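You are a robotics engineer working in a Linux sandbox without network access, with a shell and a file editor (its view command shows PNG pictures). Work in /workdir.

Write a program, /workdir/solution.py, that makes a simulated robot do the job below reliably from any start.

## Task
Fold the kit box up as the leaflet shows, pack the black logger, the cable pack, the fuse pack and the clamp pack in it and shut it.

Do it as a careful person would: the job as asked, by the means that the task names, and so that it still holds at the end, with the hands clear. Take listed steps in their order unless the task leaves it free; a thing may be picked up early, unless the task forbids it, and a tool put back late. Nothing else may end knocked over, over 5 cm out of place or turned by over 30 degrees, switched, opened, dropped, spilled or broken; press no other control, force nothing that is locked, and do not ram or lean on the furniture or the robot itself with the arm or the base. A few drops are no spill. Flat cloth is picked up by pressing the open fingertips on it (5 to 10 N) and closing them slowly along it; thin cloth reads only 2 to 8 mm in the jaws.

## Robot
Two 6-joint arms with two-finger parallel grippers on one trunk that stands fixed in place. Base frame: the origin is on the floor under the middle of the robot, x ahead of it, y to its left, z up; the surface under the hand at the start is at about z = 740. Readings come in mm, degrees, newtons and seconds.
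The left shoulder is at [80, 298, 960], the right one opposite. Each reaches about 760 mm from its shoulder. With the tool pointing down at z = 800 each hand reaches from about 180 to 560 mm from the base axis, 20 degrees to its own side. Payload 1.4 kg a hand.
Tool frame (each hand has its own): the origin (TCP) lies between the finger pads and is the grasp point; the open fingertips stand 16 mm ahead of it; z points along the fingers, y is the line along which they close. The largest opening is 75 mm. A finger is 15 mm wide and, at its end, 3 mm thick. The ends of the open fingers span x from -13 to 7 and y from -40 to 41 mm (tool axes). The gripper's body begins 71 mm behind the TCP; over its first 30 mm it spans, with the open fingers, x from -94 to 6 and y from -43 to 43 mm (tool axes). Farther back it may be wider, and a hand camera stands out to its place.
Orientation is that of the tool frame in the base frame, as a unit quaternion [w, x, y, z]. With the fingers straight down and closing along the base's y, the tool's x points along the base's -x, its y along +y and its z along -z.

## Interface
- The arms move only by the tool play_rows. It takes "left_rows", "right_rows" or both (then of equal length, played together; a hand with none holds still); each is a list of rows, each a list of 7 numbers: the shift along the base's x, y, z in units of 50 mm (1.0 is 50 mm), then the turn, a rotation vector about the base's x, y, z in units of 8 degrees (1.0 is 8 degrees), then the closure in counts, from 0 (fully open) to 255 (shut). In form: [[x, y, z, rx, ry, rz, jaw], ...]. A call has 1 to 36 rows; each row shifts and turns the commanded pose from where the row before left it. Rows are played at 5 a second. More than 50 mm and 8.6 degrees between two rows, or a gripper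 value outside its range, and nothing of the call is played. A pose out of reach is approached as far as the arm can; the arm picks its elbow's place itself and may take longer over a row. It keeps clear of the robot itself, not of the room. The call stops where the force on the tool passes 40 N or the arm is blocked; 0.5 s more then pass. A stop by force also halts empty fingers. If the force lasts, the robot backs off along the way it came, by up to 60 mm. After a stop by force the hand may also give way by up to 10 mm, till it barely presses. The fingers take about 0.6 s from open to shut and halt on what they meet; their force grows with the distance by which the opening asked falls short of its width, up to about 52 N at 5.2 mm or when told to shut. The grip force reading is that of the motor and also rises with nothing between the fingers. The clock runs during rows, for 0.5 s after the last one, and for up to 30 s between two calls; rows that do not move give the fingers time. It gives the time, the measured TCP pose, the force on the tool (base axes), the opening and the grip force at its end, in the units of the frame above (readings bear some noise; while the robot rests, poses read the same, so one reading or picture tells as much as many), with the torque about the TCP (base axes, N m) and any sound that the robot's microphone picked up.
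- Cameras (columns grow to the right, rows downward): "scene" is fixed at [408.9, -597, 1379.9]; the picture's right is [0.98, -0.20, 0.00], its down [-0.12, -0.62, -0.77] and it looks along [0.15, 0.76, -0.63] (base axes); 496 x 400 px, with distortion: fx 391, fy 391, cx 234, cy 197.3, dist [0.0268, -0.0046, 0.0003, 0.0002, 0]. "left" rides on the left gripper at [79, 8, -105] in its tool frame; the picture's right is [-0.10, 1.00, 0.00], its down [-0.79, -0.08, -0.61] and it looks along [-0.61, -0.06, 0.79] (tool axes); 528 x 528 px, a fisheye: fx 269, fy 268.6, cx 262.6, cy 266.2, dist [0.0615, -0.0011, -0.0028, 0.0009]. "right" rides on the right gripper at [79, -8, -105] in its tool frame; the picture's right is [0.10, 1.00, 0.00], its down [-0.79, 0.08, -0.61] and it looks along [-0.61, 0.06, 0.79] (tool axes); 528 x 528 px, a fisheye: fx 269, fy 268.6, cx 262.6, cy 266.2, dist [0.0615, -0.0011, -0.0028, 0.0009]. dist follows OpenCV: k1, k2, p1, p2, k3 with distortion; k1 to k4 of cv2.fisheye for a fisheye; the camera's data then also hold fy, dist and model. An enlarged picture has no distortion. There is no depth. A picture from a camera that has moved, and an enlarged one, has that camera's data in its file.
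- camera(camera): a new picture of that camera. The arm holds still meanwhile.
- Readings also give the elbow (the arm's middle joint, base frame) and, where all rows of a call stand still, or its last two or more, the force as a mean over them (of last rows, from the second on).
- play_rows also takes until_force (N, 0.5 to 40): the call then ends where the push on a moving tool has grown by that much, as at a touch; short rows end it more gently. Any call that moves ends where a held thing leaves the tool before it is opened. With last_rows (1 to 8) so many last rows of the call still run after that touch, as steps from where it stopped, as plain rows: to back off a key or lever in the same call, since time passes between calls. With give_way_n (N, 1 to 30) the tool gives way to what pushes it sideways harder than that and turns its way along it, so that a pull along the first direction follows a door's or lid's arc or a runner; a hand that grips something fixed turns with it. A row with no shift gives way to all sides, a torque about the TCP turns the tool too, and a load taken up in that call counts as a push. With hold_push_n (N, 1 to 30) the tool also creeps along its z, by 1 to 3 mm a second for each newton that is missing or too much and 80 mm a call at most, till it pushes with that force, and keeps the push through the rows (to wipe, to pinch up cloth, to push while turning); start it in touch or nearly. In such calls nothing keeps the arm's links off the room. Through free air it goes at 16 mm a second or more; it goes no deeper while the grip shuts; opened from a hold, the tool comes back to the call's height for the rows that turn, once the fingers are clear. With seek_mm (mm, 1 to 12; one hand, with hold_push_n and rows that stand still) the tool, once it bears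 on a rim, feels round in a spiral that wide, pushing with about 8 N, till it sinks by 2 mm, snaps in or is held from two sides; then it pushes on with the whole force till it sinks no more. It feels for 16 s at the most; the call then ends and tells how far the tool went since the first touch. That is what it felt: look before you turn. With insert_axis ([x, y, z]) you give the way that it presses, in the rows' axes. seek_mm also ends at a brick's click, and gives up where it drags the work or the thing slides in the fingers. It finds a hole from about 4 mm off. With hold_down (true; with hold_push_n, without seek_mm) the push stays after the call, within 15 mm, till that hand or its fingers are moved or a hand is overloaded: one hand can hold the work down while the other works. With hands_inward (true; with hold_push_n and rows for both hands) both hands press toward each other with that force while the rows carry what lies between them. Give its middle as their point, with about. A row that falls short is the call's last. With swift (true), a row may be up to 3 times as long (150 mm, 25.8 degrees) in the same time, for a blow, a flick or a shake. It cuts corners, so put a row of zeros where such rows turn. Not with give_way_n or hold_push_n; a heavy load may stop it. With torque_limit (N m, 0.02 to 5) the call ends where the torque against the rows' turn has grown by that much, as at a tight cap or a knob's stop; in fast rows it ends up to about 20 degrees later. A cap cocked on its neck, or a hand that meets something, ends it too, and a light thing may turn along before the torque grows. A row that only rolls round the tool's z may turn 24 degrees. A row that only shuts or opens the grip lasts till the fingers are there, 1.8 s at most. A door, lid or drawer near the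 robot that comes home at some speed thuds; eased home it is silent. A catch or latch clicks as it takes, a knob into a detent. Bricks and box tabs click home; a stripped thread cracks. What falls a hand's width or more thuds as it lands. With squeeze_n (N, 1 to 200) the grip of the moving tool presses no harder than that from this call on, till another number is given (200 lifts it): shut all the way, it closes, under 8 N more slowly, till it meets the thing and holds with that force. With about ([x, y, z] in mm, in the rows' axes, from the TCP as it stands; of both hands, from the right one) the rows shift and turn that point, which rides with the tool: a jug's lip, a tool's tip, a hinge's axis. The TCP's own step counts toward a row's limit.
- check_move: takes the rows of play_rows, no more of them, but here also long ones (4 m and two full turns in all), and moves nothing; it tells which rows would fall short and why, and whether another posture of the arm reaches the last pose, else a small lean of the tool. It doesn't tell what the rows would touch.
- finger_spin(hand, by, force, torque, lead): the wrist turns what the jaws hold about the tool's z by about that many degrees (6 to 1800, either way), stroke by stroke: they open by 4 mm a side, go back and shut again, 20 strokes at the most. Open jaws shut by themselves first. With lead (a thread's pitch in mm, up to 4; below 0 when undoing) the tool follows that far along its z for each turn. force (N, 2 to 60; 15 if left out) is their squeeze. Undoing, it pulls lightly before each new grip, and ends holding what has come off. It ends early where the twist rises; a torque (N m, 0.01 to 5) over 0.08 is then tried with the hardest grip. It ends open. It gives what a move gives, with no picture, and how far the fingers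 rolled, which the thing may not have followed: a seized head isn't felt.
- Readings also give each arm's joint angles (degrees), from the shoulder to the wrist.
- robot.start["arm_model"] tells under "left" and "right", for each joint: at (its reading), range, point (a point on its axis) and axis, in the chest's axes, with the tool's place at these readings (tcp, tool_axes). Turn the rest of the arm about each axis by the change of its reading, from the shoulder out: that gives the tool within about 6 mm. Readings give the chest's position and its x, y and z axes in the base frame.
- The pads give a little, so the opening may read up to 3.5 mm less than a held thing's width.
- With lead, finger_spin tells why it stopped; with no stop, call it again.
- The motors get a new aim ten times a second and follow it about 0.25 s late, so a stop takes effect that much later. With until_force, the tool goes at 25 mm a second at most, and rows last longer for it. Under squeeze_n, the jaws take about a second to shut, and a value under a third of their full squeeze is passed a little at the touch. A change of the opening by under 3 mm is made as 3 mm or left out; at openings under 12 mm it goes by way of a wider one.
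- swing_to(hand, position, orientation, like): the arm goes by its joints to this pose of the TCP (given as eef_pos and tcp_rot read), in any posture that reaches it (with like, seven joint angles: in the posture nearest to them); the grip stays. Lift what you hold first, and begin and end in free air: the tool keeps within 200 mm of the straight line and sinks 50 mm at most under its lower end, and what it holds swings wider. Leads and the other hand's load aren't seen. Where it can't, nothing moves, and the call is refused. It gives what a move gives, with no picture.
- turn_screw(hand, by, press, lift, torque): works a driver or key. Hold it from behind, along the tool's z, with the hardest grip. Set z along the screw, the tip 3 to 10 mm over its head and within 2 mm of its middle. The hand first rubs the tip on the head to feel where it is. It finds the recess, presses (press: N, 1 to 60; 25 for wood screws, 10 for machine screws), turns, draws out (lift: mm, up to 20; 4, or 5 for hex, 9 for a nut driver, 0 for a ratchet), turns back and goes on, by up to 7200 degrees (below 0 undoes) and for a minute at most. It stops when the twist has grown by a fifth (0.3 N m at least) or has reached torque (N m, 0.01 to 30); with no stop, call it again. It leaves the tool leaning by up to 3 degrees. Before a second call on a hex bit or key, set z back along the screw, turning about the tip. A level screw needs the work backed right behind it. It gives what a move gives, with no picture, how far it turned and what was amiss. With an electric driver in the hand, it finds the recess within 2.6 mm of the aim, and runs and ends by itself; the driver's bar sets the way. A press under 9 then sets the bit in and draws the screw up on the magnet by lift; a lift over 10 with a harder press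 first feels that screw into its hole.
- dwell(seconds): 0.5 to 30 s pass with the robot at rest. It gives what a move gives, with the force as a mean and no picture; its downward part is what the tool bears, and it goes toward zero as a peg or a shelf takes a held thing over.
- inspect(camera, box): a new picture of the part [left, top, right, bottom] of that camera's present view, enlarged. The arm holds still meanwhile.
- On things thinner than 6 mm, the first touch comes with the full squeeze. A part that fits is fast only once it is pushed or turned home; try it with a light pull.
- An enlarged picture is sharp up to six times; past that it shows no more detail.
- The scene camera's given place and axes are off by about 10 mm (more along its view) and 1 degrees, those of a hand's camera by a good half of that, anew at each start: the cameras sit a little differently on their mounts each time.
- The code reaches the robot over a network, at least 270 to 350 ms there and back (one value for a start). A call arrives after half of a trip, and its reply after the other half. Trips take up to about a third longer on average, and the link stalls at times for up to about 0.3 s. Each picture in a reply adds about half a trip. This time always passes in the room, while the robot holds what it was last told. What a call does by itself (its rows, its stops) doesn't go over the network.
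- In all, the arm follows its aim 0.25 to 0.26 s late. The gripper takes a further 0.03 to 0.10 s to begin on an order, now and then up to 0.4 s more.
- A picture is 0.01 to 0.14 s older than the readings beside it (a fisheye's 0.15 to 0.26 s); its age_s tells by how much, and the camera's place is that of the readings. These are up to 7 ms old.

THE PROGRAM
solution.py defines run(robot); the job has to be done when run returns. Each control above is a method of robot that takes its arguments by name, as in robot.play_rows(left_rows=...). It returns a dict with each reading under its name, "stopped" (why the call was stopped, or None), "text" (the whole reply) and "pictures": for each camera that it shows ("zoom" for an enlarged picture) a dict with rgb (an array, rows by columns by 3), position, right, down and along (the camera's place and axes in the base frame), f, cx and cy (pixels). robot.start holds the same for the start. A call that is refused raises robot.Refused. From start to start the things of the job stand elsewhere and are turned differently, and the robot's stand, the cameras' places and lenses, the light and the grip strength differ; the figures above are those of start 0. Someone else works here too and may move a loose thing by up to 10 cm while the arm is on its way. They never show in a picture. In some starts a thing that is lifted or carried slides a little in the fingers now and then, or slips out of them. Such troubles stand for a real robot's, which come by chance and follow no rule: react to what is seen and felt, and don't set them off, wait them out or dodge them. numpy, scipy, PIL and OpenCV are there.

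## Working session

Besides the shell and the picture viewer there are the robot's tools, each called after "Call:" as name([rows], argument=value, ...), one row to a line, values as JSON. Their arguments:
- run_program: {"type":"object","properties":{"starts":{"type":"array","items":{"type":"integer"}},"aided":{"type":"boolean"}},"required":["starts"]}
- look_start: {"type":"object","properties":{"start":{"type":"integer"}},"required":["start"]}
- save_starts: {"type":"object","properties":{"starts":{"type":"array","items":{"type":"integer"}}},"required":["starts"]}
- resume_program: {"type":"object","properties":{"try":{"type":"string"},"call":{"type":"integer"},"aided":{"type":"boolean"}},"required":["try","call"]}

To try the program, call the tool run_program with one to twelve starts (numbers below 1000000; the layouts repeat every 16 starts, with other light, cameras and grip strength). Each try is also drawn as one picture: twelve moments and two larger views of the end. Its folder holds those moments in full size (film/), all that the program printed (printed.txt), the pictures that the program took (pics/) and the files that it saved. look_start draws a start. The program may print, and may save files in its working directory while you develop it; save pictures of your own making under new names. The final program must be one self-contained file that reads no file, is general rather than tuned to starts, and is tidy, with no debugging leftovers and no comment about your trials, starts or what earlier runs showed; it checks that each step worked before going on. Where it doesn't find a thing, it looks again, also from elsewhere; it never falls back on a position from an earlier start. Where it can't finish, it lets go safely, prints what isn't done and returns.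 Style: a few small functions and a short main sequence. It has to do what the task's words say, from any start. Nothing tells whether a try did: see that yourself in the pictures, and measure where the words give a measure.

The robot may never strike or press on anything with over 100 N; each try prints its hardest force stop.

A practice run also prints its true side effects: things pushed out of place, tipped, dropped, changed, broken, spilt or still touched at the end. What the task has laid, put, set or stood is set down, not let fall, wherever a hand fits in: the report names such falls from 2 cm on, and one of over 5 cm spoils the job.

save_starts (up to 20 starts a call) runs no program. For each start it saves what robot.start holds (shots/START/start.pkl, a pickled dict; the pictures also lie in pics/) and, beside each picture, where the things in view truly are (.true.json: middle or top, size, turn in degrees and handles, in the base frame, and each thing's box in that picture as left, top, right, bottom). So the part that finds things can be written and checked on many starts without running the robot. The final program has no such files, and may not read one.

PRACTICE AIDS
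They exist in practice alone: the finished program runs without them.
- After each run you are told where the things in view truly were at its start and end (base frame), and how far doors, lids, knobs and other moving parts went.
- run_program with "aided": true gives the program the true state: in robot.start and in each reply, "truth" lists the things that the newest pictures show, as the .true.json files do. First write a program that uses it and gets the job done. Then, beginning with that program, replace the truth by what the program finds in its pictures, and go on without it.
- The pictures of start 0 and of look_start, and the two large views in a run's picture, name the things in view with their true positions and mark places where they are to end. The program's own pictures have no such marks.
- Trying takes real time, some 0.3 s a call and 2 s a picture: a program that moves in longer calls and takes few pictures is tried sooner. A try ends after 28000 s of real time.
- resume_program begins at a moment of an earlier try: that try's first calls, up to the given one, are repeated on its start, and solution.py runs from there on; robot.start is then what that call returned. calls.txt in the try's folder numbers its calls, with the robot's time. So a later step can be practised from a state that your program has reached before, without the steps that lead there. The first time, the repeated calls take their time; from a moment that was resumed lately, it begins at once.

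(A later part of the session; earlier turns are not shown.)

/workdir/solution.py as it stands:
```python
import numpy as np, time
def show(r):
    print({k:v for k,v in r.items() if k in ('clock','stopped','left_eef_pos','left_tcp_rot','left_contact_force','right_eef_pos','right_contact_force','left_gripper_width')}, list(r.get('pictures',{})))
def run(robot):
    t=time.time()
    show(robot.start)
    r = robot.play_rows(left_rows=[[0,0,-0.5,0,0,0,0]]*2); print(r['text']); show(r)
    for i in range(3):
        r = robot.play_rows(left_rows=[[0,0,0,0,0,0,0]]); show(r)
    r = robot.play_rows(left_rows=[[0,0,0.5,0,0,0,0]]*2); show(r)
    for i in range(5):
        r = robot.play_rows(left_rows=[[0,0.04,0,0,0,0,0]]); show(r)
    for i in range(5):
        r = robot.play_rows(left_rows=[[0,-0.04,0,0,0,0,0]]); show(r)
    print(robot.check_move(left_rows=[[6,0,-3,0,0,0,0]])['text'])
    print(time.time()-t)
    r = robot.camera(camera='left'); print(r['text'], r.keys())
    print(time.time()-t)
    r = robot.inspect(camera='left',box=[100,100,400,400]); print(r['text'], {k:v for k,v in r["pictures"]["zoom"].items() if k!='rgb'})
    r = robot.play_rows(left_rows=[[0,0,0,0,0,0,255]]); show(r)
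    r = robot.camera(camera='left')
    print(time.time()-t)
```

View /workdir/v/a.png

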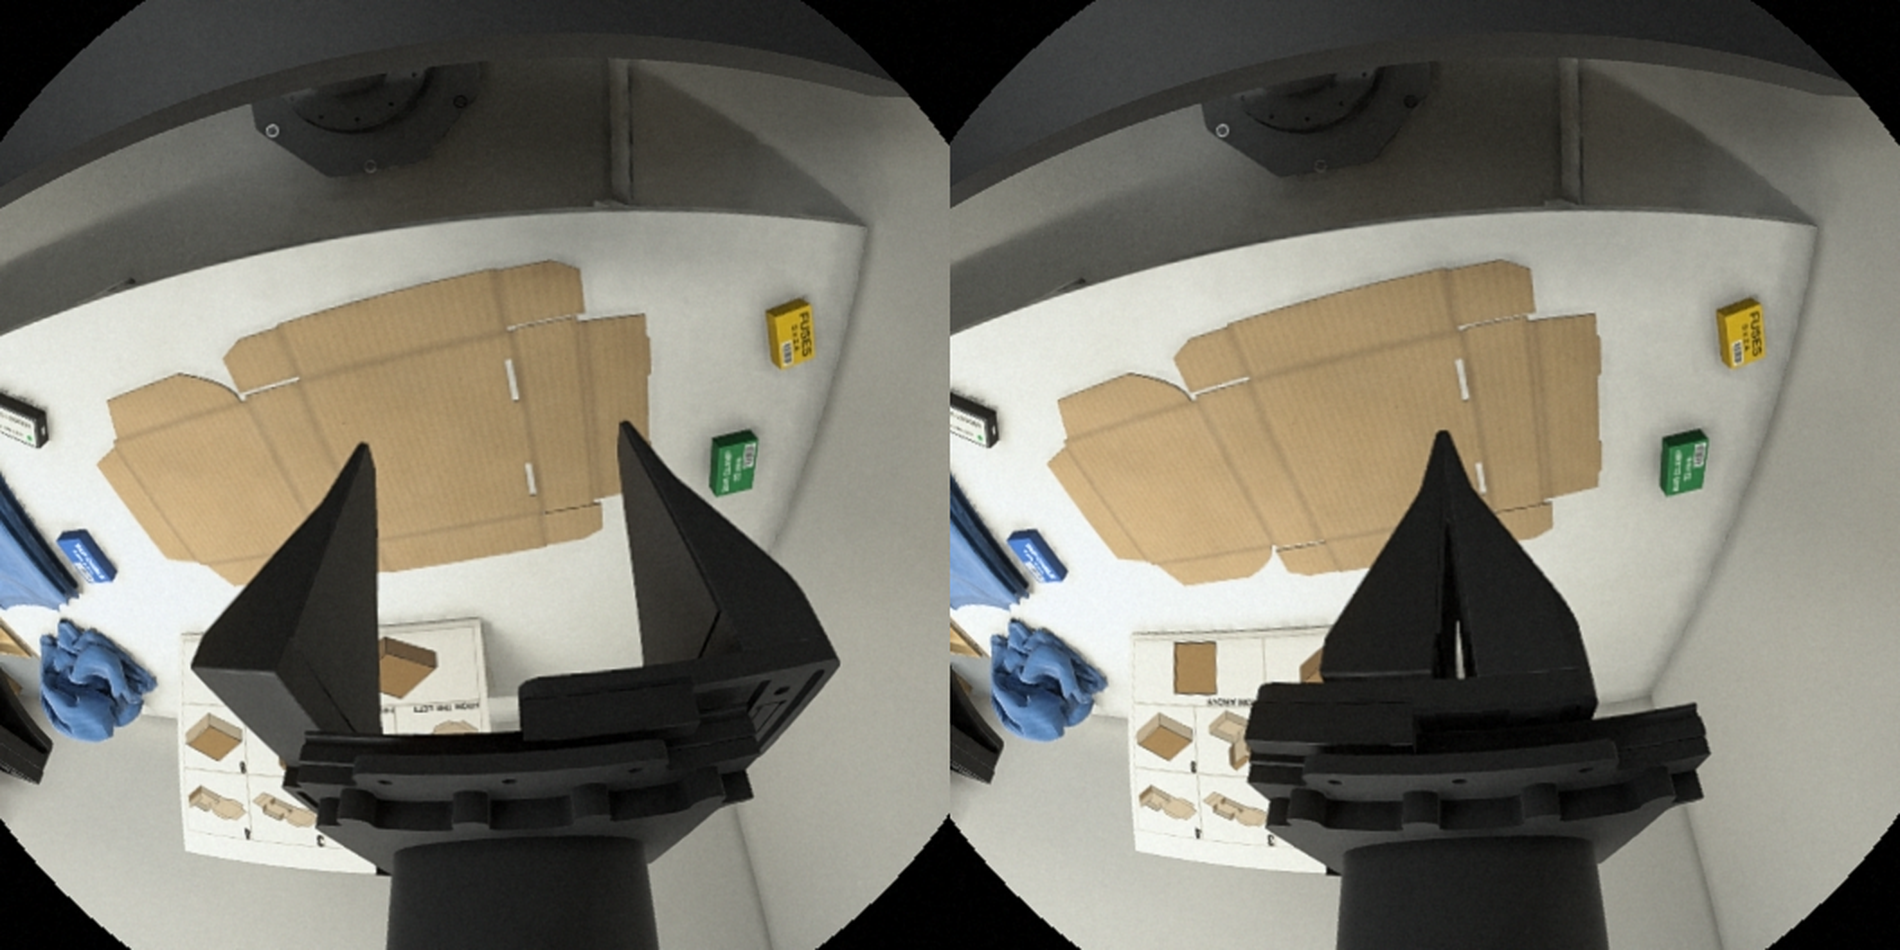

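```bash
cd /workdir; cat > lib0.py <<'EOF'
import numpy as np, pickle, time
from scipy.spatial.transform import Rotation as Rot
np.set_printoptions(precision=1,suppress=True,linewidth=200)
def rv(v): return Rot.from_rotvec(np.radians(v)).as_matrix()
def vr(R): return np.degrees(Rot.from_matrix(R).as_rotvec())
def qR(q): return Rot.from_quat([q[1],q[2],q[3],q[0]]).as_matrix()
DOWN=np.diag([-1.,1,-1])
class Bot:
    def __init__(s,robot):
        s.r=robot; s.last=robot.start; s.log=[]
        s.cmd={h:s.pose(h) for h in ('left','right')}
        s.jaw={h:(0 if s.last[h+'_gripper_width']>70 else 255) for h in ('left','right')}
    def pose(s,h): return np.array(s.last[h+'_eef_pos'],float),qR(s.last[h+'_tcp_rot'])
    def force(s,h): return np.array(s.last[h+'_contact_force'])
    def rows(s,h,way,step=40,turn=8):
        p,R=s.cmd[h]; out=[]; jaw=s.jaw[h]
        for w in way:
            p2=p if w[0] is None else np.array(w[0],float); R2=R if w[1] is None else w[1]
            if len(w)>2: jaw=w[2]
            d=p2-p; a=vr(R2@R.T)
            n=max(1,int(np.ceil(max(np.linalg.norm(d)/step,np.linalg.norm(a)/turn))))
            out+=[[*(d/n/50),*(a/n/8),jaw]]*n
            p,R=p2,R2
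        s.cmd[h]=(p,R); s.jaw[h]=jaw
        return out
    def go(s,left=None,right=None,step=40,turn=8,still=0,**kw):
        rows={h:s.rows(h,w,step,turn) for h,w in (('left',left),('right',right)) if w}
        n=max(len(v) for v in rows.values())+still
        for h in rows: rows[h]+=[[0]*6+[s.jaw[h]]]*(n-len(rows[h]))
        for i in range(0,n,36):
            s.last=s.r.play_rows(**{h+'_rows':[[float(x) for x in r] for r in v[i:i+36]] for h,v in rows.items()},**kw)
            if s.last['stopped']:
                print('STOP',s.last['stopped'])
                for h in rows: s.cmd[h]=s.pose(h)
                break
        return s.last
    def pic(s,cam,box=None):
        r=s.r.camera(camera=cam) if box is None else s.r.inspect(camera=cam,box=[int(b) for b in box])
        p=r['pictures'][cam if box is None else 'zoom']
        s.truth={t['name'].replace('kit box ',''):t for t in r.get('truth',[])}
        s.log.append(dict(cam=cam,pic=p,read={k:v for k,v in s.last.items() if k not in('pictures','text')},truth=s.truth,cmd=dict(s.cmd)))
        return p
    def save(s): pickle.dump(s.log,open('log.pkl','wb'))
    def say(s,h,tag=''):
        p,R=s.pose(h); print(tag,h,'p',p,'lag',p-s.cmd[h][0],vr(R@s.cmd[h][1].T),'F',s.force(h),'w',s.last[h+'_gripper_width'])
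def proj_pin(c,P):
    d=np.array(P)-c['position']; z=d@c['along']
    return np.array([c['cx']+c['f']*(d@c['right'])/z,c['cy']+c['f']*(d@c['down'])/z])
EOF
cat > e1.py <<'EOF'
def run(robot):
    b=Bot(robot); sc=robot.start['pictures']['scene']
    b.go(left=[([300,450,1000],DOWN)],right=[([300,-400,1000],DOWN)])
    for P in ([473,-10,741],):
        u=proj_pin(sc,P); b.pic('scene',[u[0]-125,u[1]-100,u[0]+125,u[1]+100])
    for P in ([410,180,741],[560,160,741],[400,20,741],[540,0,741],[380,-170,741],[500,-190,741]):
        u=proj_pin(sc,P); b.pic('scene',[u[0]-50,u[1]-40,u[0]+50,u[1]+40])
    # gripper portraits: tool horizontal pointing +x
    H=rv([0,-90,0])@DOWN
    for roll,jaw in ((0,0),(0,255),(-90,255),(-90,0),(90,0)):
        P=np.array([600,-100,1100.])
        b.go(right=[(P,rv([roll,0,0])@H,jaw)],still=3); b.say('right')
        u=proj_pin(sc,P-[70,0,0]); b.pic('scene',[u[0]-100,u[1]-80,u[0]+100,u[1]+80])
    b.save()
EOF
cat lib0.py e1.py > solution.py
```

```text
(no output)
```

Call:
run_program(starts=[11], aided=true)

```text
start 11: the program ran to its end; ended at 27 s after 18 calls; force stops 0; side effects: none; picture: runs/004_start11/film.png
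truly, at the start (base frame, mm): kit box middle [473.0, 58.0, 741.0], turned 171.0 degrees; black logger middle [418.0, -344.0, 749.0], turned 47.0 degrees; kit box inside top [473.0, 57.0, 743.0], turned 171.0 degrees; cable pack middle [549.0, -354.0, 749.0], turned 173.0 degrees; fuse pack middle [401.0, 353.0, 748.0], turned 62.0 degrees; clamp pack middle [647.0, 337.0, 749.0], turned -83.0 degrees; kit box right front ear middle [376.0, 188.0, 741.0], turned to -0.0 degrees (shut 90.0, open 0.0); kit box right lid wing middle [334.0, -143.0, 741.0], turned to 0.0 degrees (shut 90.0, open 0.0); kit box right side middle [358.0, 77.0, 741.0], turned to 0.0 degrees (shut 90.0, open 0.0); kit box front wall middle [491.0, 168.0, 741.0], turned to -0.0 degrees (shut 90.0, open 0.0); kit box right back ear middle [341.0, -33.0, 741.0], turned to 0.0 degrees (shut 90.0, open 0.0); kit box wall top middle [495.0, 196.0, 741.0], turned to -0.0 degrees (shut 90.0, open 0.0); kit box inner wall middle [499.0, 223.0, 741.0], turned to -0.0 degrees (shut 90.0, open 0.0); kit box lid middle [439.0, -156.0, 741.0], turned to 0.0 degrees (shut 90.0, open 0.0); kit box lid flap middle [423.0, -256.0, 741.0], turned to 0.0 degrees (shut 90.0, open 0.0); kit box back wall middle [456.0, -51.0, 741.0], turned to -0.0 degrees (shut 90.0, open 0.0)
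truly, at the end (base frame, mm): kit box middle [473.0, 58.0, 741.0], turned 171.0 degrees; black logger middle [418.0, -344.0, 749.0], turned 47.0 degrees; kit box inside top [473.0, 57.0, 743.0], turned 171.0 degrees; cable pack middle [549.0, -354.0, 749.0], turned 173.0 degrees; fuse pack middle [401.0, 353.0, 748.0], turned 62.0 degrees; clamp pack middle [647.0, 337.0, 749.0], turned -83.0 degrees; kit box right front ear middle [376.0, 188.0, 741.0], turned to -0.0 degrees (shut 90.0, open 0.0); kit box inner wall middle [499.0, 223.0, 741.0], turned to -0.0 degrees (shut 90.0, open 0.0); kit box left back ear middle [570.0, -69.0, 741.0], turned to 0.0 degrees (shut 90.0, open 0.0); kit box wall top middle [495.0, 196.0, 741.0], turned to -0.0 degrees (shut 90.0, open 0.0); kit box left lid wing middle [543.0, -176.0, 741.0], turned to 0.0 degrees (shut 90.0, open 0.0); kit box front wall middle [491.0, 168.0, 741.0], turned to -0.0 degrees (shut 90.0, open 0.0); kit box left side middle [588.0, 40.0, 741.0], turned to 0.0 degrees (shut 90.0, open 0.0); leaflet middle [865.0, -101.0, 873.0], turned -106.0 degrees; kit box back wall middle [456.0, -51.0, 741.0], turned to -0.0 degrees (shut 90.0, open 0.0); kit box right side middle [358.0, 77.0, 741.0], turned to 0.0 degrees (shut 90.0, open 0.0)
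truly, parts that move: kit box right front ear turns from 90 (shut) to 0 (open) degrees: -0 at the start, -0 to -0 on the way, -0 at the end; kit box right lid wing turns from 90 (shut) to 0 (open) degrees: 0 at the start, 0 to 0 on the way, 0 at the end; kit box right side turns from 90 (shut) to 0 (open) degrees: 0 at the start, 0 to 0 on the way, 0 at the end; kit box front wall turns from 90 (shut) to 0 (open) degrees: -0 at the start, -0 to -0 on the way, -0 at the end; kit box right back ear turns from 90 (shut) to 0 (open) degrees: 0 at the start, 0 to 0 on the way, 0 at the end; kit box wall top turns from 90 (shut) to 0 (open) degrees: -0 at the start, -0 to -0 on the way, -0 at the end; kit box inner wall turns from 90 (shut) to 0 (open) degrees: -0 at the start, -0 to -0 on the way, -0 at the end; kit box lid turns from 90 (shut) to 0 (open) degrees: 0 at the start, 0 to 0 on the way, 0 at the end
STOP stopped in row 7 (left hand): the arm was blocked (forearm on something outside); the commanded pose is now the measured one
 right p [ 594.8 -101.6 1089.2] lag [ -5.2  -1.6 -10.8] [1.8 2.1 0.5] F [-3.1 -1.5  0.2] w 75.0
 right p [ 595.1 -101.5 1090.3] lag [-4.9 -1.5 -9.7] [1.9 2.1 0.6] F [-3.7 -2.1  0.8] w 0.0
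 right p [ 598.4 -102.1 1108.3] lag [-1.6 -2.1  8.3] [ 2.9 -0.1  0.2] F [-0.1 -0.8  1.6] w 0.0
 right p [ 598.3 -102.1 1108.5] lag [-1.7 -2.1  8.5] [ 2.6 -0.2  0.1] F [ 0.3 -1.7  1.5] w 74.7
 right p [ 599.8  -94.9 1095.1] lag [-0.2  5.1 -4.9] [ 0.5  0.8 -0.1] F [1.9 1.7 0.5] w 74.7
```

View /workdir/runs/004_start11/film.png

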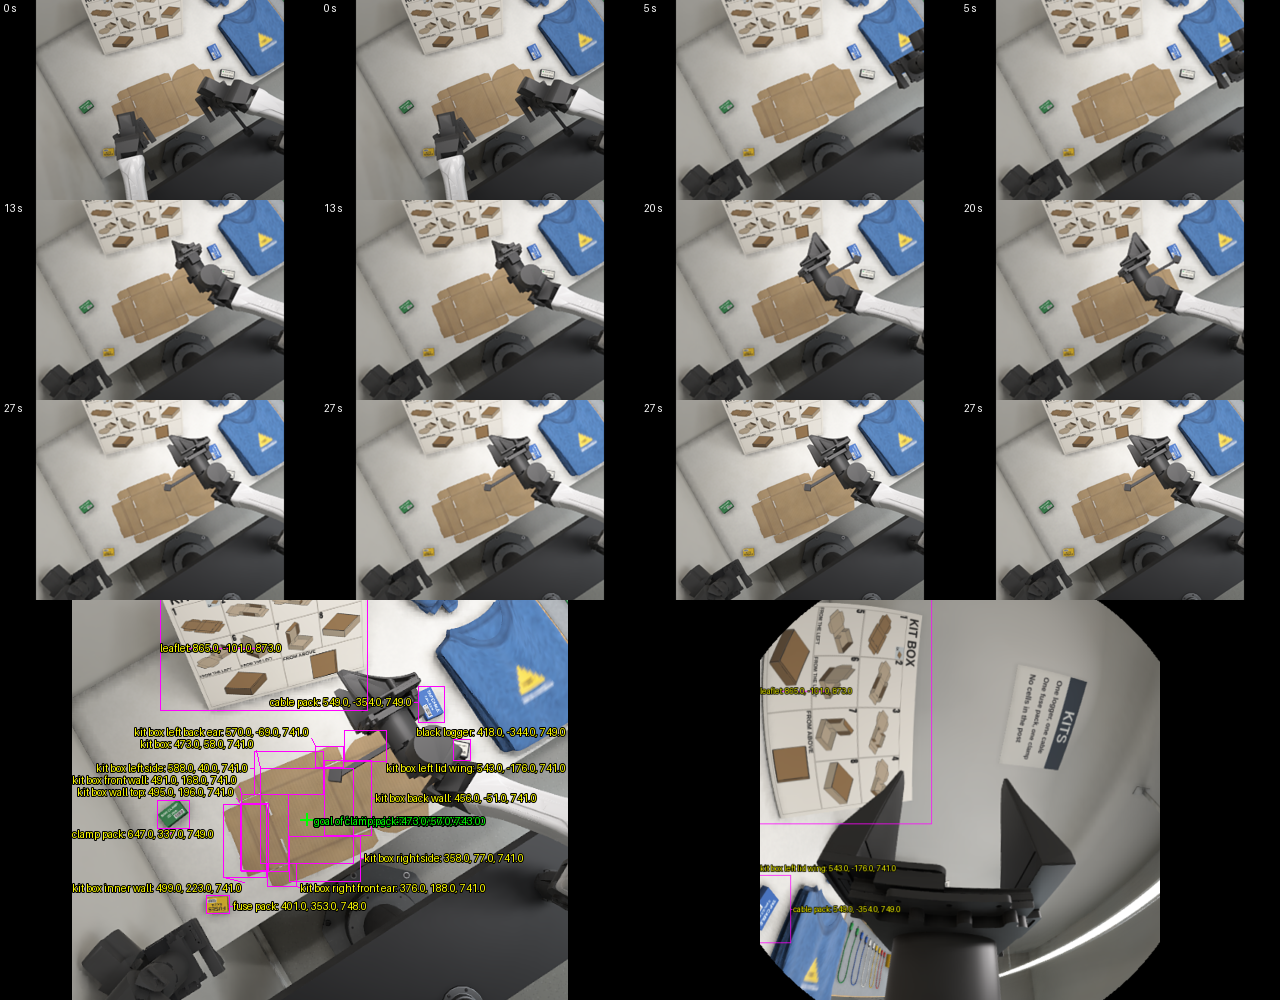

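```bash
cd /workdir; cat > mont.py <<'EOF'
import sys
from PIL import Image
def mont(files,out,cols=3,scale=1.0):
    ims=[Image.open(f).convert('RGB') if isinstance(f,str) else Image.fromarray(f) for f in files]
    w=max(i.size[0] for i in ims);h=max(i.size[1] for i in ims)
    rows=(len(ims)+cols-1)//cols
    W=Image.new('RGB',(w*cols,h*rows))
    for i,m in enumerate(ims): W.paste(m,((i%cols)*w,(i//cols)*h))
    if scale!=1: W=W.resize((int(W.size[0]*scale),int(W.size[1]*scale)),Image.LANCZOS)
    W.save(out)
if __name__=='__main__':
    mont(sys.argv[3:],'/workdir/v/a.png',int(sys.argv[1]),float(sys.argv[2]))
EOF
ls runs/004_start11 runs/004_start11/pics; python3 mont.py 4 1 runs/004_start11/pics/*zoom.png
```

```text
runs/004_start11:
calls.txt
film
film.png
log.pkl
pics
printed.txt
solution.py

runs/004_start11/pics:
000_left.json
000_left.png
000_right.json
000_right.png
000_scene.json
000_scene.png
002_zoom.json
002_zoom.png
003_zoom.json
003_zoom.png
004_zoom.json
004_zoom.png
005_zoom.json
005_zoom.png
006_zoom.json
006_zoom.png
007_zoom.json
007_zoom.png
009_zoom.json
009_zoom.png
011_zoom.json
011_zoom.png
014_zoom.json
014_zoom.png
016_zoom.json
016_zoom.png
019_zoom.json
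019_zoom.png
022_zoom.json
022_zoom.png
```

View /workdir/v/a.png

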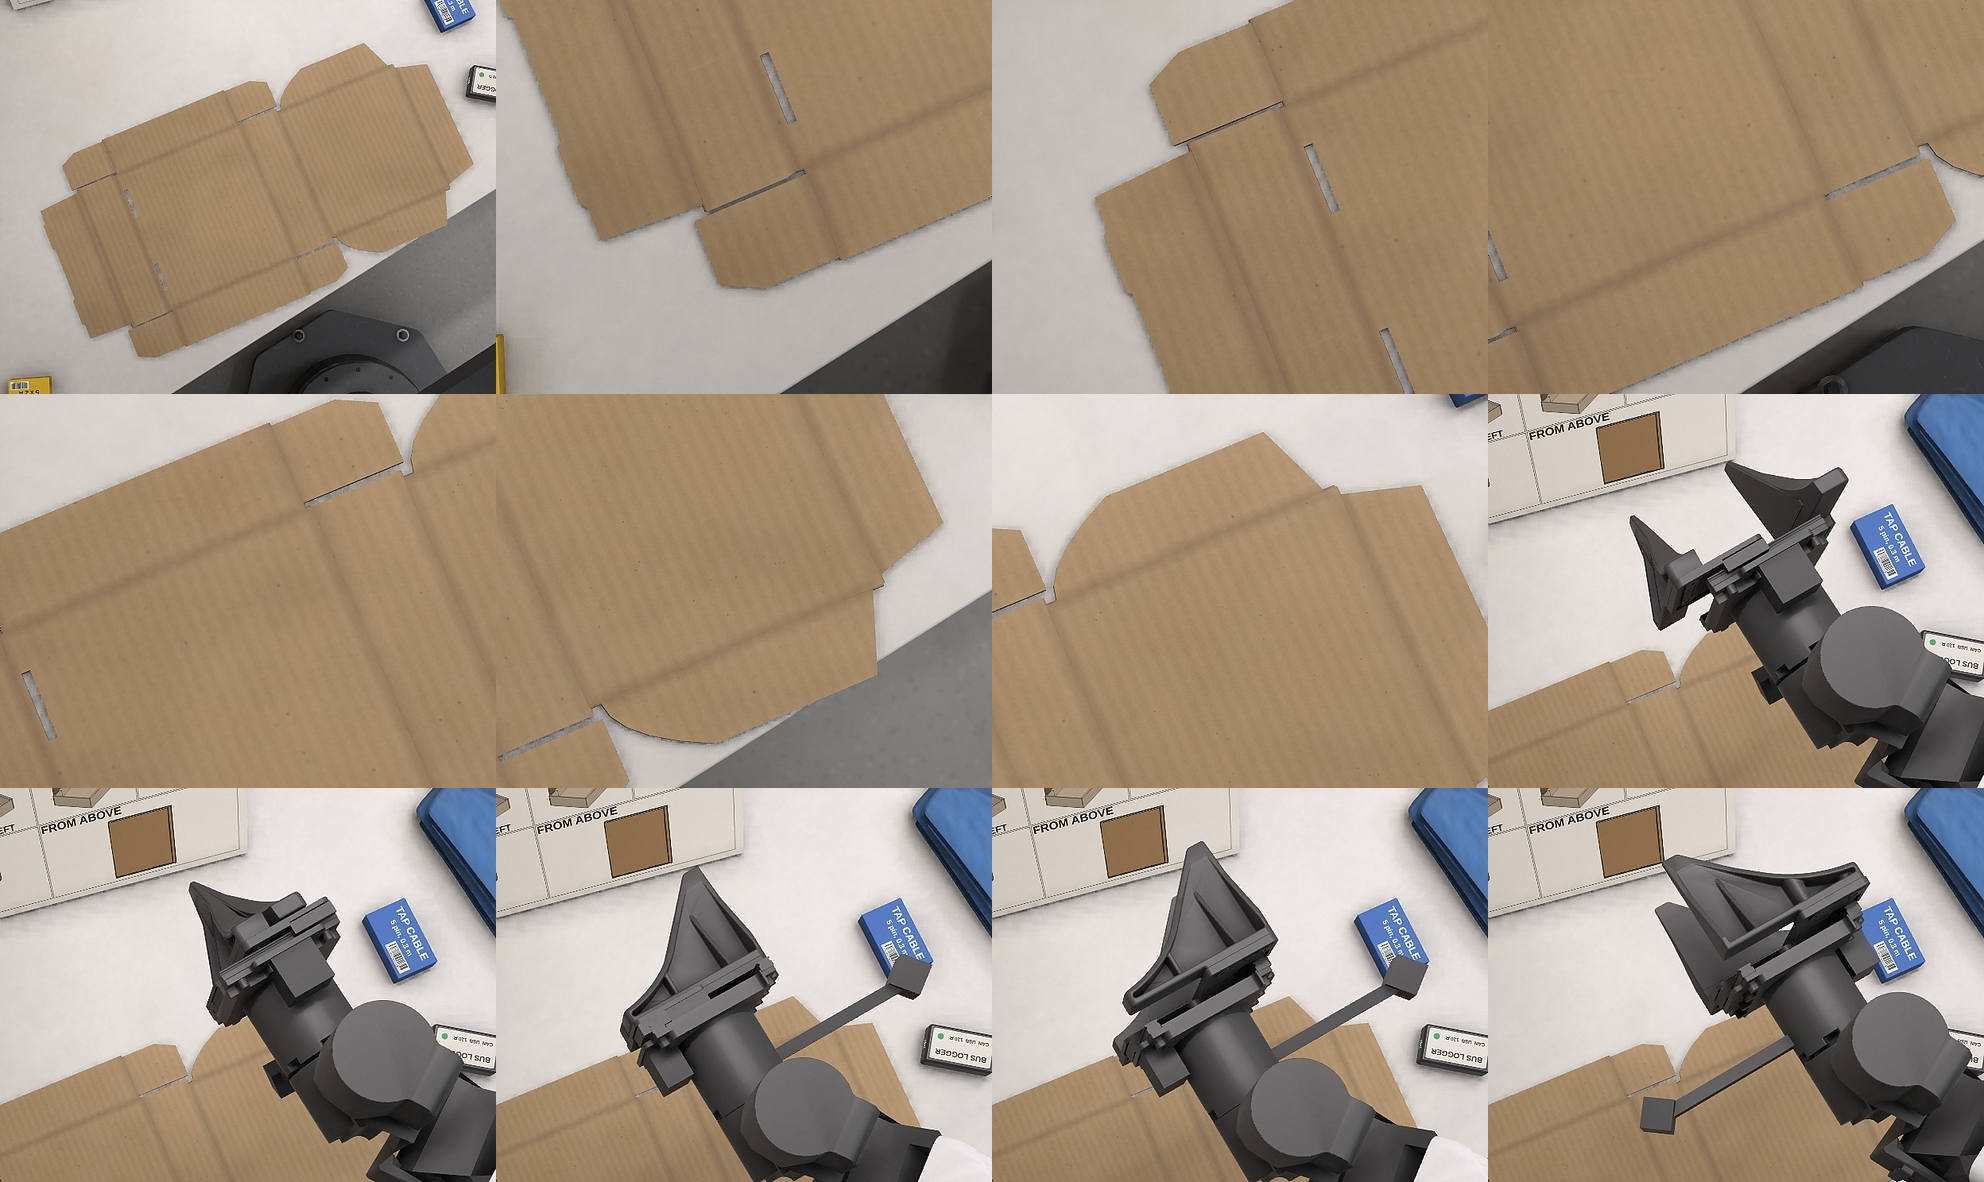

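```bash
cd /workdir; cat > a1.py <<'EOF'
import json,glob,numpy as np,pickle,cv2
from collections import defaultdict
acc=defaultdict(list)
for i in range(16):
    T={}
    for c in ['scene','left','right']:
        for t in json.load(open(f'shots/{i}/pics/000_{c}.true.json'))['things']: T[t['name']]=t
    c=np.array(T['kit box']['centre'][:2])
    far=T.get('kit box lid flap') or T.get('kit box lid')
    U=c-np.array(far['centre'][:2]); U/=np.linalg.norm(U); V=np.array([U[1],-U[0]])
    for n,t in T.items():
        if n=='leaflet': print(i,t)
        if 'pivot' in t:
            for k in ('pivot','centre'):
                d=np.array(t[k][:2])-c; acc[n,k].append([d@U,d@V])
            for h in t.get('handles',[]):
                d=np.array(h[:2])-c; acc[n,'h'].append([d@U,d@V])
for k in sorted(acc): print(k,len(acc[k]),np.round(np.mean(acc[k],0),1))
L=pickle.load(open('runs/004_start11/log.pkl','rb'))
print(L[-1]['truth'].get('leaflet'),L[0]['truth'].get('leaflet'))
c=np.array([473,58,743.]);a=np.radians(171-180);V=np.array([np.cos(a),np.sin(a),0]);U=np.array([-np.sin(a),np.cos(a),0])
s=3.2
uu,vv=np.meshgrid(np.arange(-370,230,1/s),np.arange(-170,170,1/s))
P=c+uu[...,None]*U+vv[...,None]*V
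out=np.zeros(uu.shape+(3,),np.uint8)
for l in L[:7]:
    p=l['pic']; d=P-p['position']; z=d@p['along']
    x=(p['cx']+p['f']*(d@p['right'])/z).astype('f4'); y=(p['cy']+p['f']*(d@p['down'])/z).astype('f4')
    m=(x>2)&(y>2)&(x<493)&(y<391)
    out[m]=cv2.remap(p['rgb'],x,y,cv2.INTER_CUBIC)[m]
cv2.imwrite('v/rect.png',out[...,::-1])
EOF
python3 a1.py
```

```text
('kit box back wall', 'centre') 16 [-1.111e+02  1.000e-01]
('kit box back wall', 'pivot') 16 [-86.5   0. ]
('kit box front wall', 'centre') 15 [111.4   0.2]
('kit box front wall', 'pivot') 15 [86.6  0.1]
('kit box inner wall', 'centre') 13 [166.7   0.2]
('kit box inner wall', 'h') 13 [1.828e+02 1.000e-01]
('kit box inner wall', 'pivot') 13 [142.5  -0. ]
('kit box left back ear', 'centre') 4 [-110.4  116.2]
('kit box left back ear', 'h') 4 [-131.7  106.2]
('kit box left back ear', 'pivot') 4 [-82.7 116.9]
('kit box left front ear', 'centre') 2 [112.5 116.3]
('kit box left front ear', 'h') 2 [134.7 106.9]
('kit box left front ear', 'pivot') 2 [ 83.2 117.1]
('kit box left lid wing', 'centre') 4 [-220.4  106.1]
('kit box left lid wing', 'h') 4 [-231.7  119.8]
('kit box left lid wing', 'pivot') 4 [-217.    87.1]
('kit box left side', 'centre') 1 [  0.3 116.3]
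('kit box left side', 'pivot') 1 [ 0.3 91.6]
('kit box lid', 'centre') 16 [-2.172e+02  1.000e-01]
('kit box lid', 'pivot') 16 [-1.354e+02  1.000e-01]
('kit box lid flap', 'centre') 14 [-318.7    0. ]
('kit box lid flap', 'h') 14 [-3.314e+02  3.000e-01]
('kit box lid flap', 'pivot') 14 [-298.6   -0. ]
('kit box right back ear', 'centre') 15 [-110.6 -116. ]
('kit box right back ear', 'h') 15 [-131.7 -111.7]
('kit box right back ear', 'pivot') 15 [ -83.1 -116.6]
('kit box right front ear', 'centre') 16 [ 112.5 -116. ]
('kit box right front ear', 'h') 16 [ 135.4 -111.7]
('kit box right front ear', 'pivot') 16 [  83.3 -116.8]
('kit box right lid wing', 'centre') 16 [-220.5 -105.9]
('kit box right lid wing', 'h') 16 [-231.6 -119.9]
('kit box right lid wing', 'pivot') 16 [-217.3  -86.8]
('kit box right side', 'centre') 15 [   0.3 -116. ]
('kit box right side', 'pivot') 15 [  0.2 -91.3]
('kit box wall top', 'centre') 13 [139.2  -0. ]
('kit box wall top', 'pivot') 13 [1.356e+02 1.000e-01]
{'name': 'leaflet', 'centre': [865.0, -101.0, 873.0], 'size': [420.0, 193.0, 265.0], 'yaw': -106.0, 'tilt': 0, 'foot_top_z': [740.0, 1005.0]} None
```

View /workdir/v/rect.png

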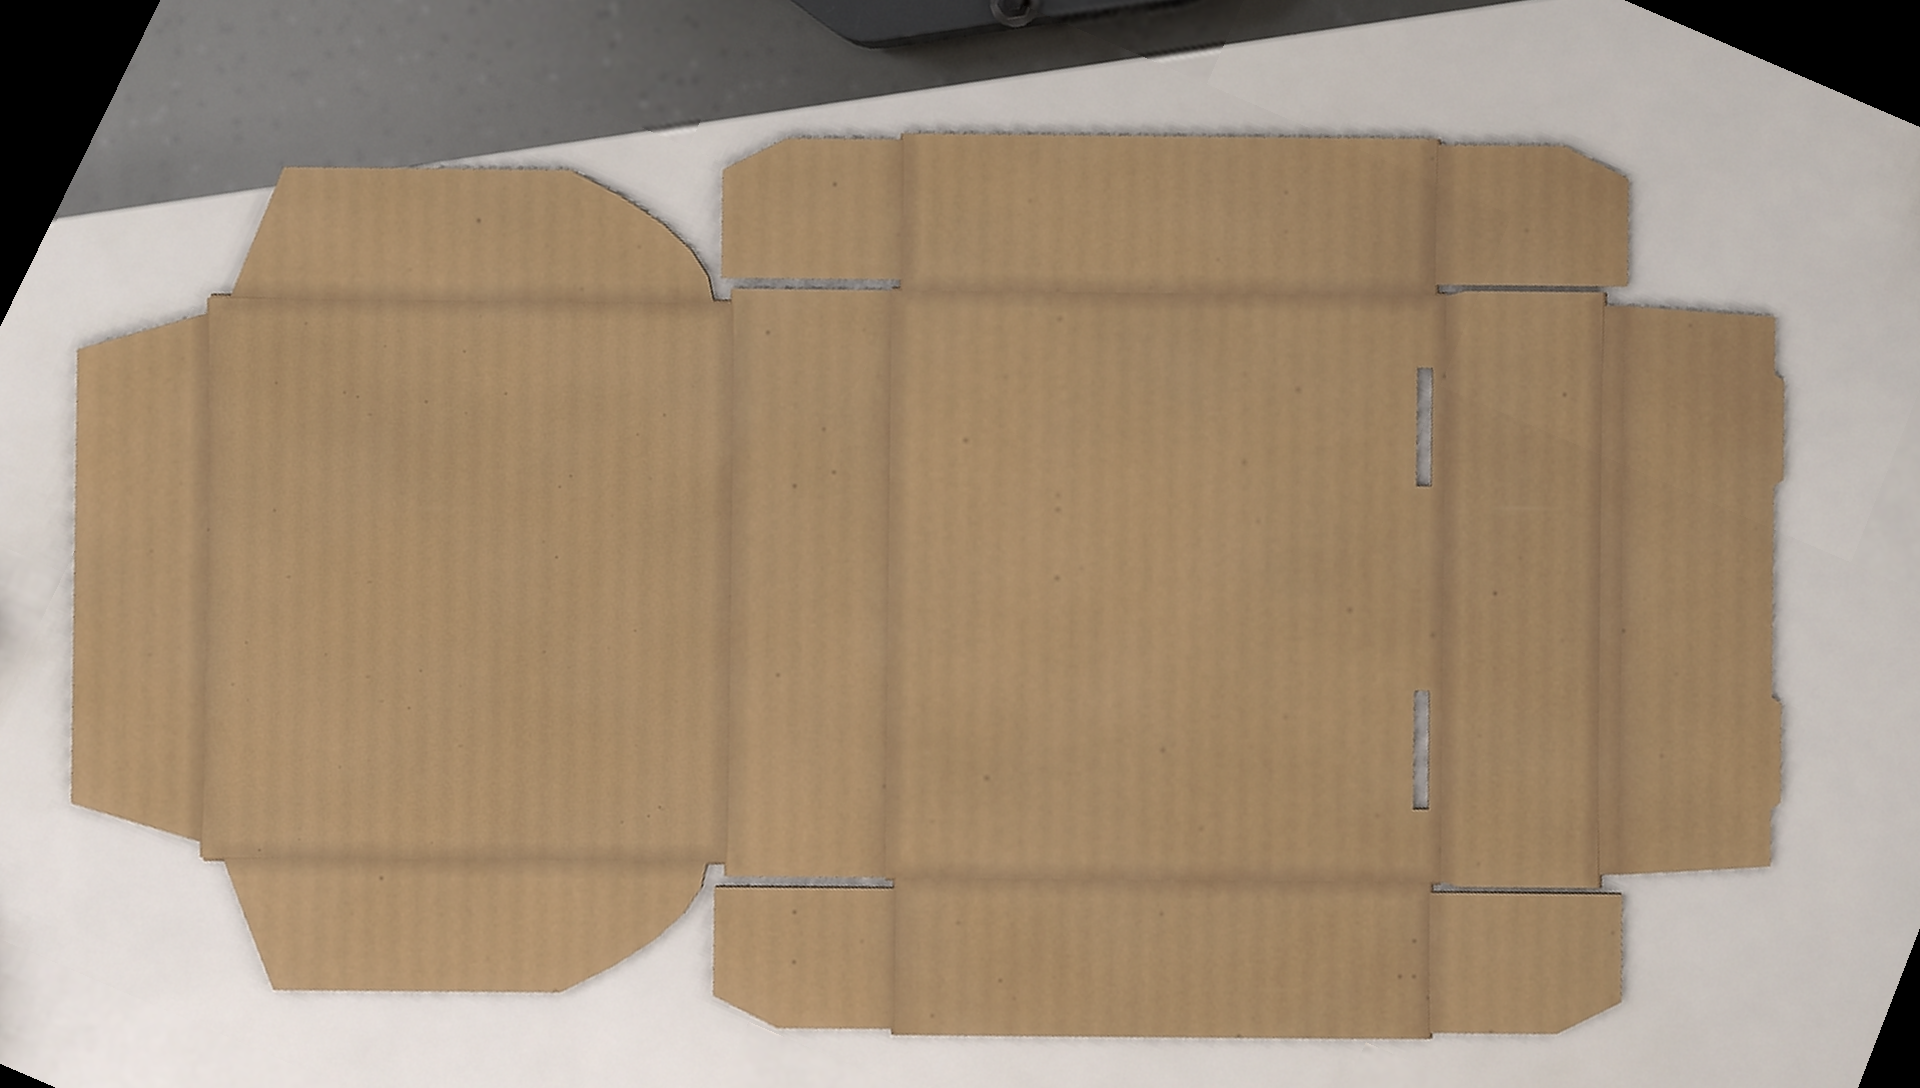

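```bash
cd /workdir; cat > a2.py <<'EOF'
import numpy as np,pickle,cv2
exec(open('lib0.py').read())
L=pickle.load(open('runs/004_start11/log.pkl','rb'))
outs=[]
for k,ax,off in ((9,0,0),(8,1,0),(7,1,0)):
    l=L[k];p=l['pic']; t=np.array(l['read']['right_eef_pos']);R=qR(l['read']['right_tcp_rot'])
    print(R.T@(p['position']-t))
    s=3
    aa,zz=np.meshgrid(np.arange(-110,110,1/s),np.arange(-230,40,1/s))
    P=t+aa[...,None]*R[:,ax]+zz[...,None]*R[:,2]
    d=P-p['position']; z=d@p['along']
    x=(p['cx']+p['f']*(d@p['right'])/z).astype('f4'); y=(p['cy']+p['f']*(d@p['down'])/z).astype('f4')
    o=cv2.remap(p['rgb'],x,y,cv2.INTER_CUBIC)
    for g in range(-100,101,20):
        cv2.line(o,(int((g+110)*s),0),(int((g+110)*s),900),(255,0,0) if g==0 else (0,200,255),1); cv2.putText(o,str(g),(int((g+110)*s),12),0,.4,(255,0,0))
    for g in range(-220,41,20):
        cv2.line(o,(0,int((g+230)*s)),(900,int((g+230)*s)),(255,0,0) if g==0 else (0,200,255),1); cv2.putText(o,str(g),(0,int((g+230)*s)),0,.4,(255,0,0))
    outs.append(o)
cv2.imwrite('v/a.png',np.hstack(outs)[...,::-1])
EOF
python3 a2.py
```

```text
[-243.5 -656.  -201.6]
[-669.9  233.1 -223.2]
[-671.3  232.  -223.3]
```

View /workdir/v/a.png

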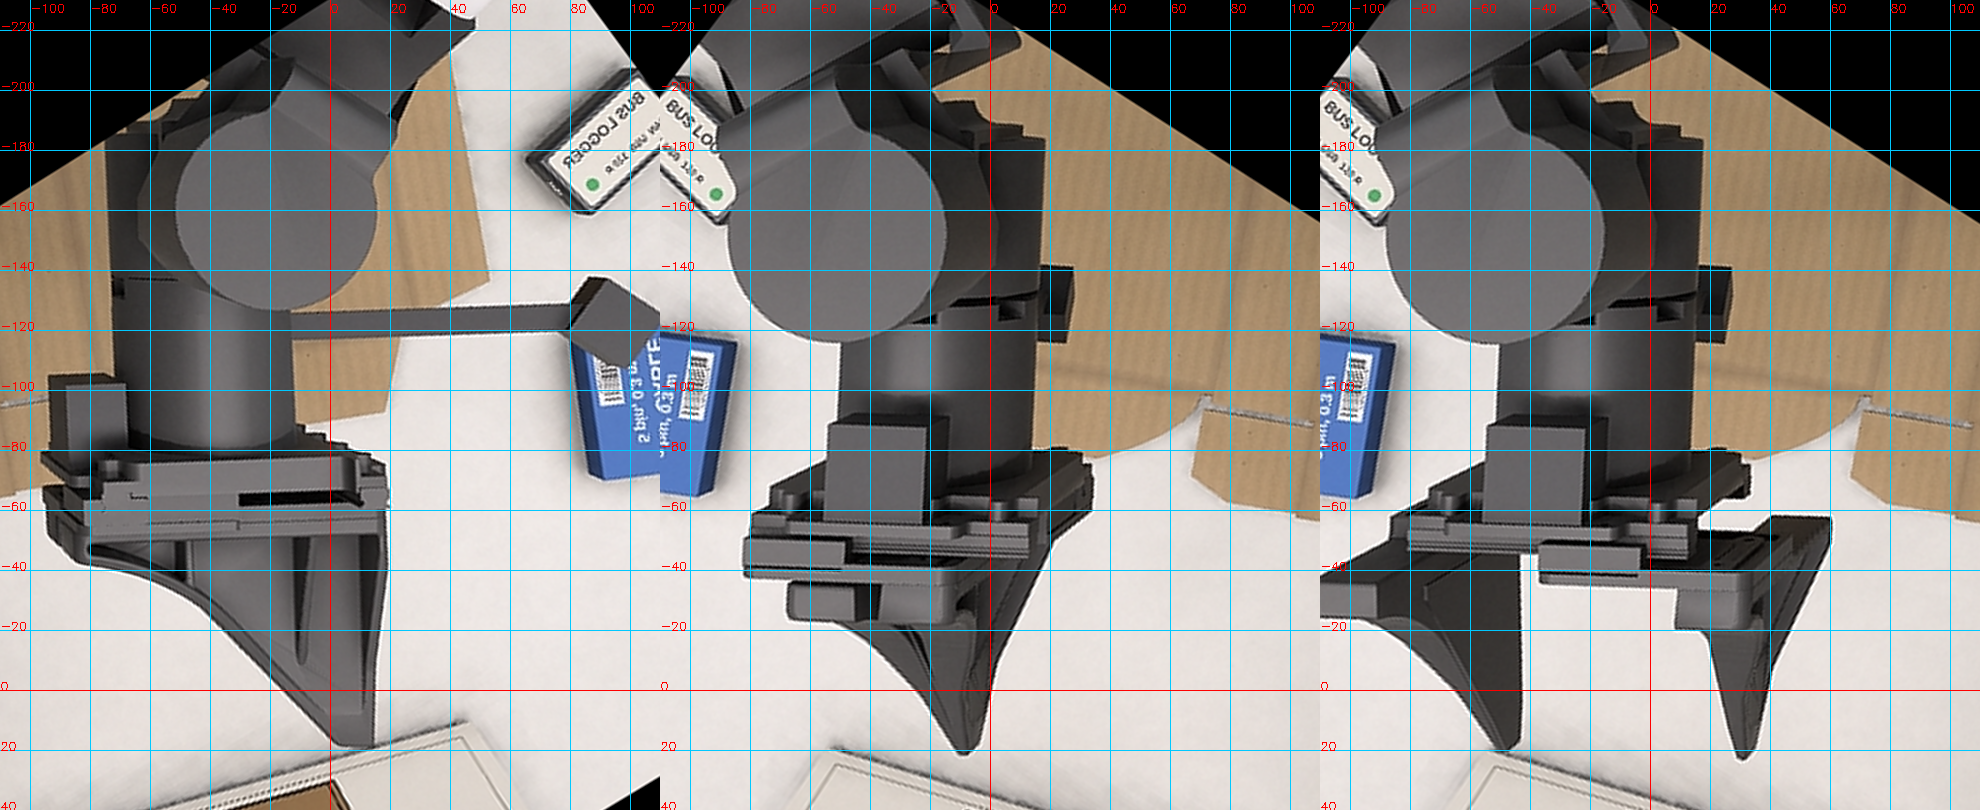

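```bash
cd /workdir; cat >> lib0.py <<'EOF'
def unit(v): v=np.array(v,float); return v/np.linalg.norm(v)
class Frame:
    """u toward front wall, v away from robot, h above table"""
    def __init__(s,c,yaw):
        a=np.radians(yaw); s.o=np.array([c[0],c[1],740.]); s.M=np.array([[-np.sin(a),np.cos(a),0],[np.cos(a),np.sin(a),0],[0,0,1]]).T
    def P(s,u,v,h): return s.o+s.M@[u,v,h]
    def D(s,u,v,h): return s.M@unit([u,v,h])
    def inv(s,p): return s.M.T@(p-s.o)
def frame_truth(T):
    t=T['kit box']; return Frame(t['centre'],t['yaw']-180)
def tool(z,x):
    z=unit(z); x=unit(np.array(x)-z*(z@x)); return np.array([x,np.cross(z,x),z]).T
def tcp(tip,R,y=0): return tip-R@[0,y,16]
def angs(b,tag=''):
    T=b.truth; k=T.get('kit box')
    print(tag,'box',k and (k['centre'],k['yaw'],k['tilt']),{n:t['now'] for n,t in T.items() if 'now' in t and abs(t['now'])>0.5})
S=lambda a:np.sin(np.radians(a)); C=lambda a:np.cos(np.radians(a))
EOF
cat > e2.py <<'EOF'
def run(robot):
    b=Bot(robot); T={t['name']:t for t in robot.start['truth']}; F=frame_truth(T)
    sc=robot.start['pictures']['scene']
    def look(tag):
        u=proj_pin(sc,F.P(0,-60,30)); b.pic('scene',[u[0]-62,u[1]-50,u[0]+62,u[1]+50]); angs(b,tag)
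    Rr=tool(F.D(.5,.1,-1),F.D(-1,0,0))
    Rl=tool(F.D(0,S(25),-C(25)),F.D(1,0,0))
    y=37.5*np.sign(Rl[:,1]@F.D(0,-1,0))
    b.go(right=[(tcp(F.P(-60,20,100),Rr),Rr,255)],left=[(tcp(F.P(40,-160,100),Rl,y),Rl,0)])
    b.pic('left');b.pic('right')
    for h in (20,5,0,-5,-10,-15,-20):
        b.go(right=[(tcp(F.P(-60,20,h),Rr),Rr)],step=20,still=2); b.say('right',h)
    for h in (20,5,0,-5,-10):
        b.go(left=[(tcp(F.P(40,-160,h),Rl,y),Rl)],step=20,still=2); b.say('left',h)
    b.pic('left'); look('down')
    for v in (-150,-140,-130,-120):
        b.go(left=[(tcp(F.P(40,v,-6),Rl,y),Rl)],step=4,still=2); b.say('left',v); print(F.inv(b.pose('left')[0]+b.pose('left')[1]@[0,y,16]))
    b.pic('left'); look('in')
    for h in (0,8,16,24):
        b.go(left=[(tcp(F.P(40,-120,h),Rl,y),Rl)],step=4,still=2); b.say('left',h); print(F.inv(b.pose('left')[0]+b.pose('left')[1]@[0,y,16]))
        look(h)
    b.pic('left')
    b.save()
EOF
cat lib0.py e2.py > solution.py
```

```text
(no output)
```

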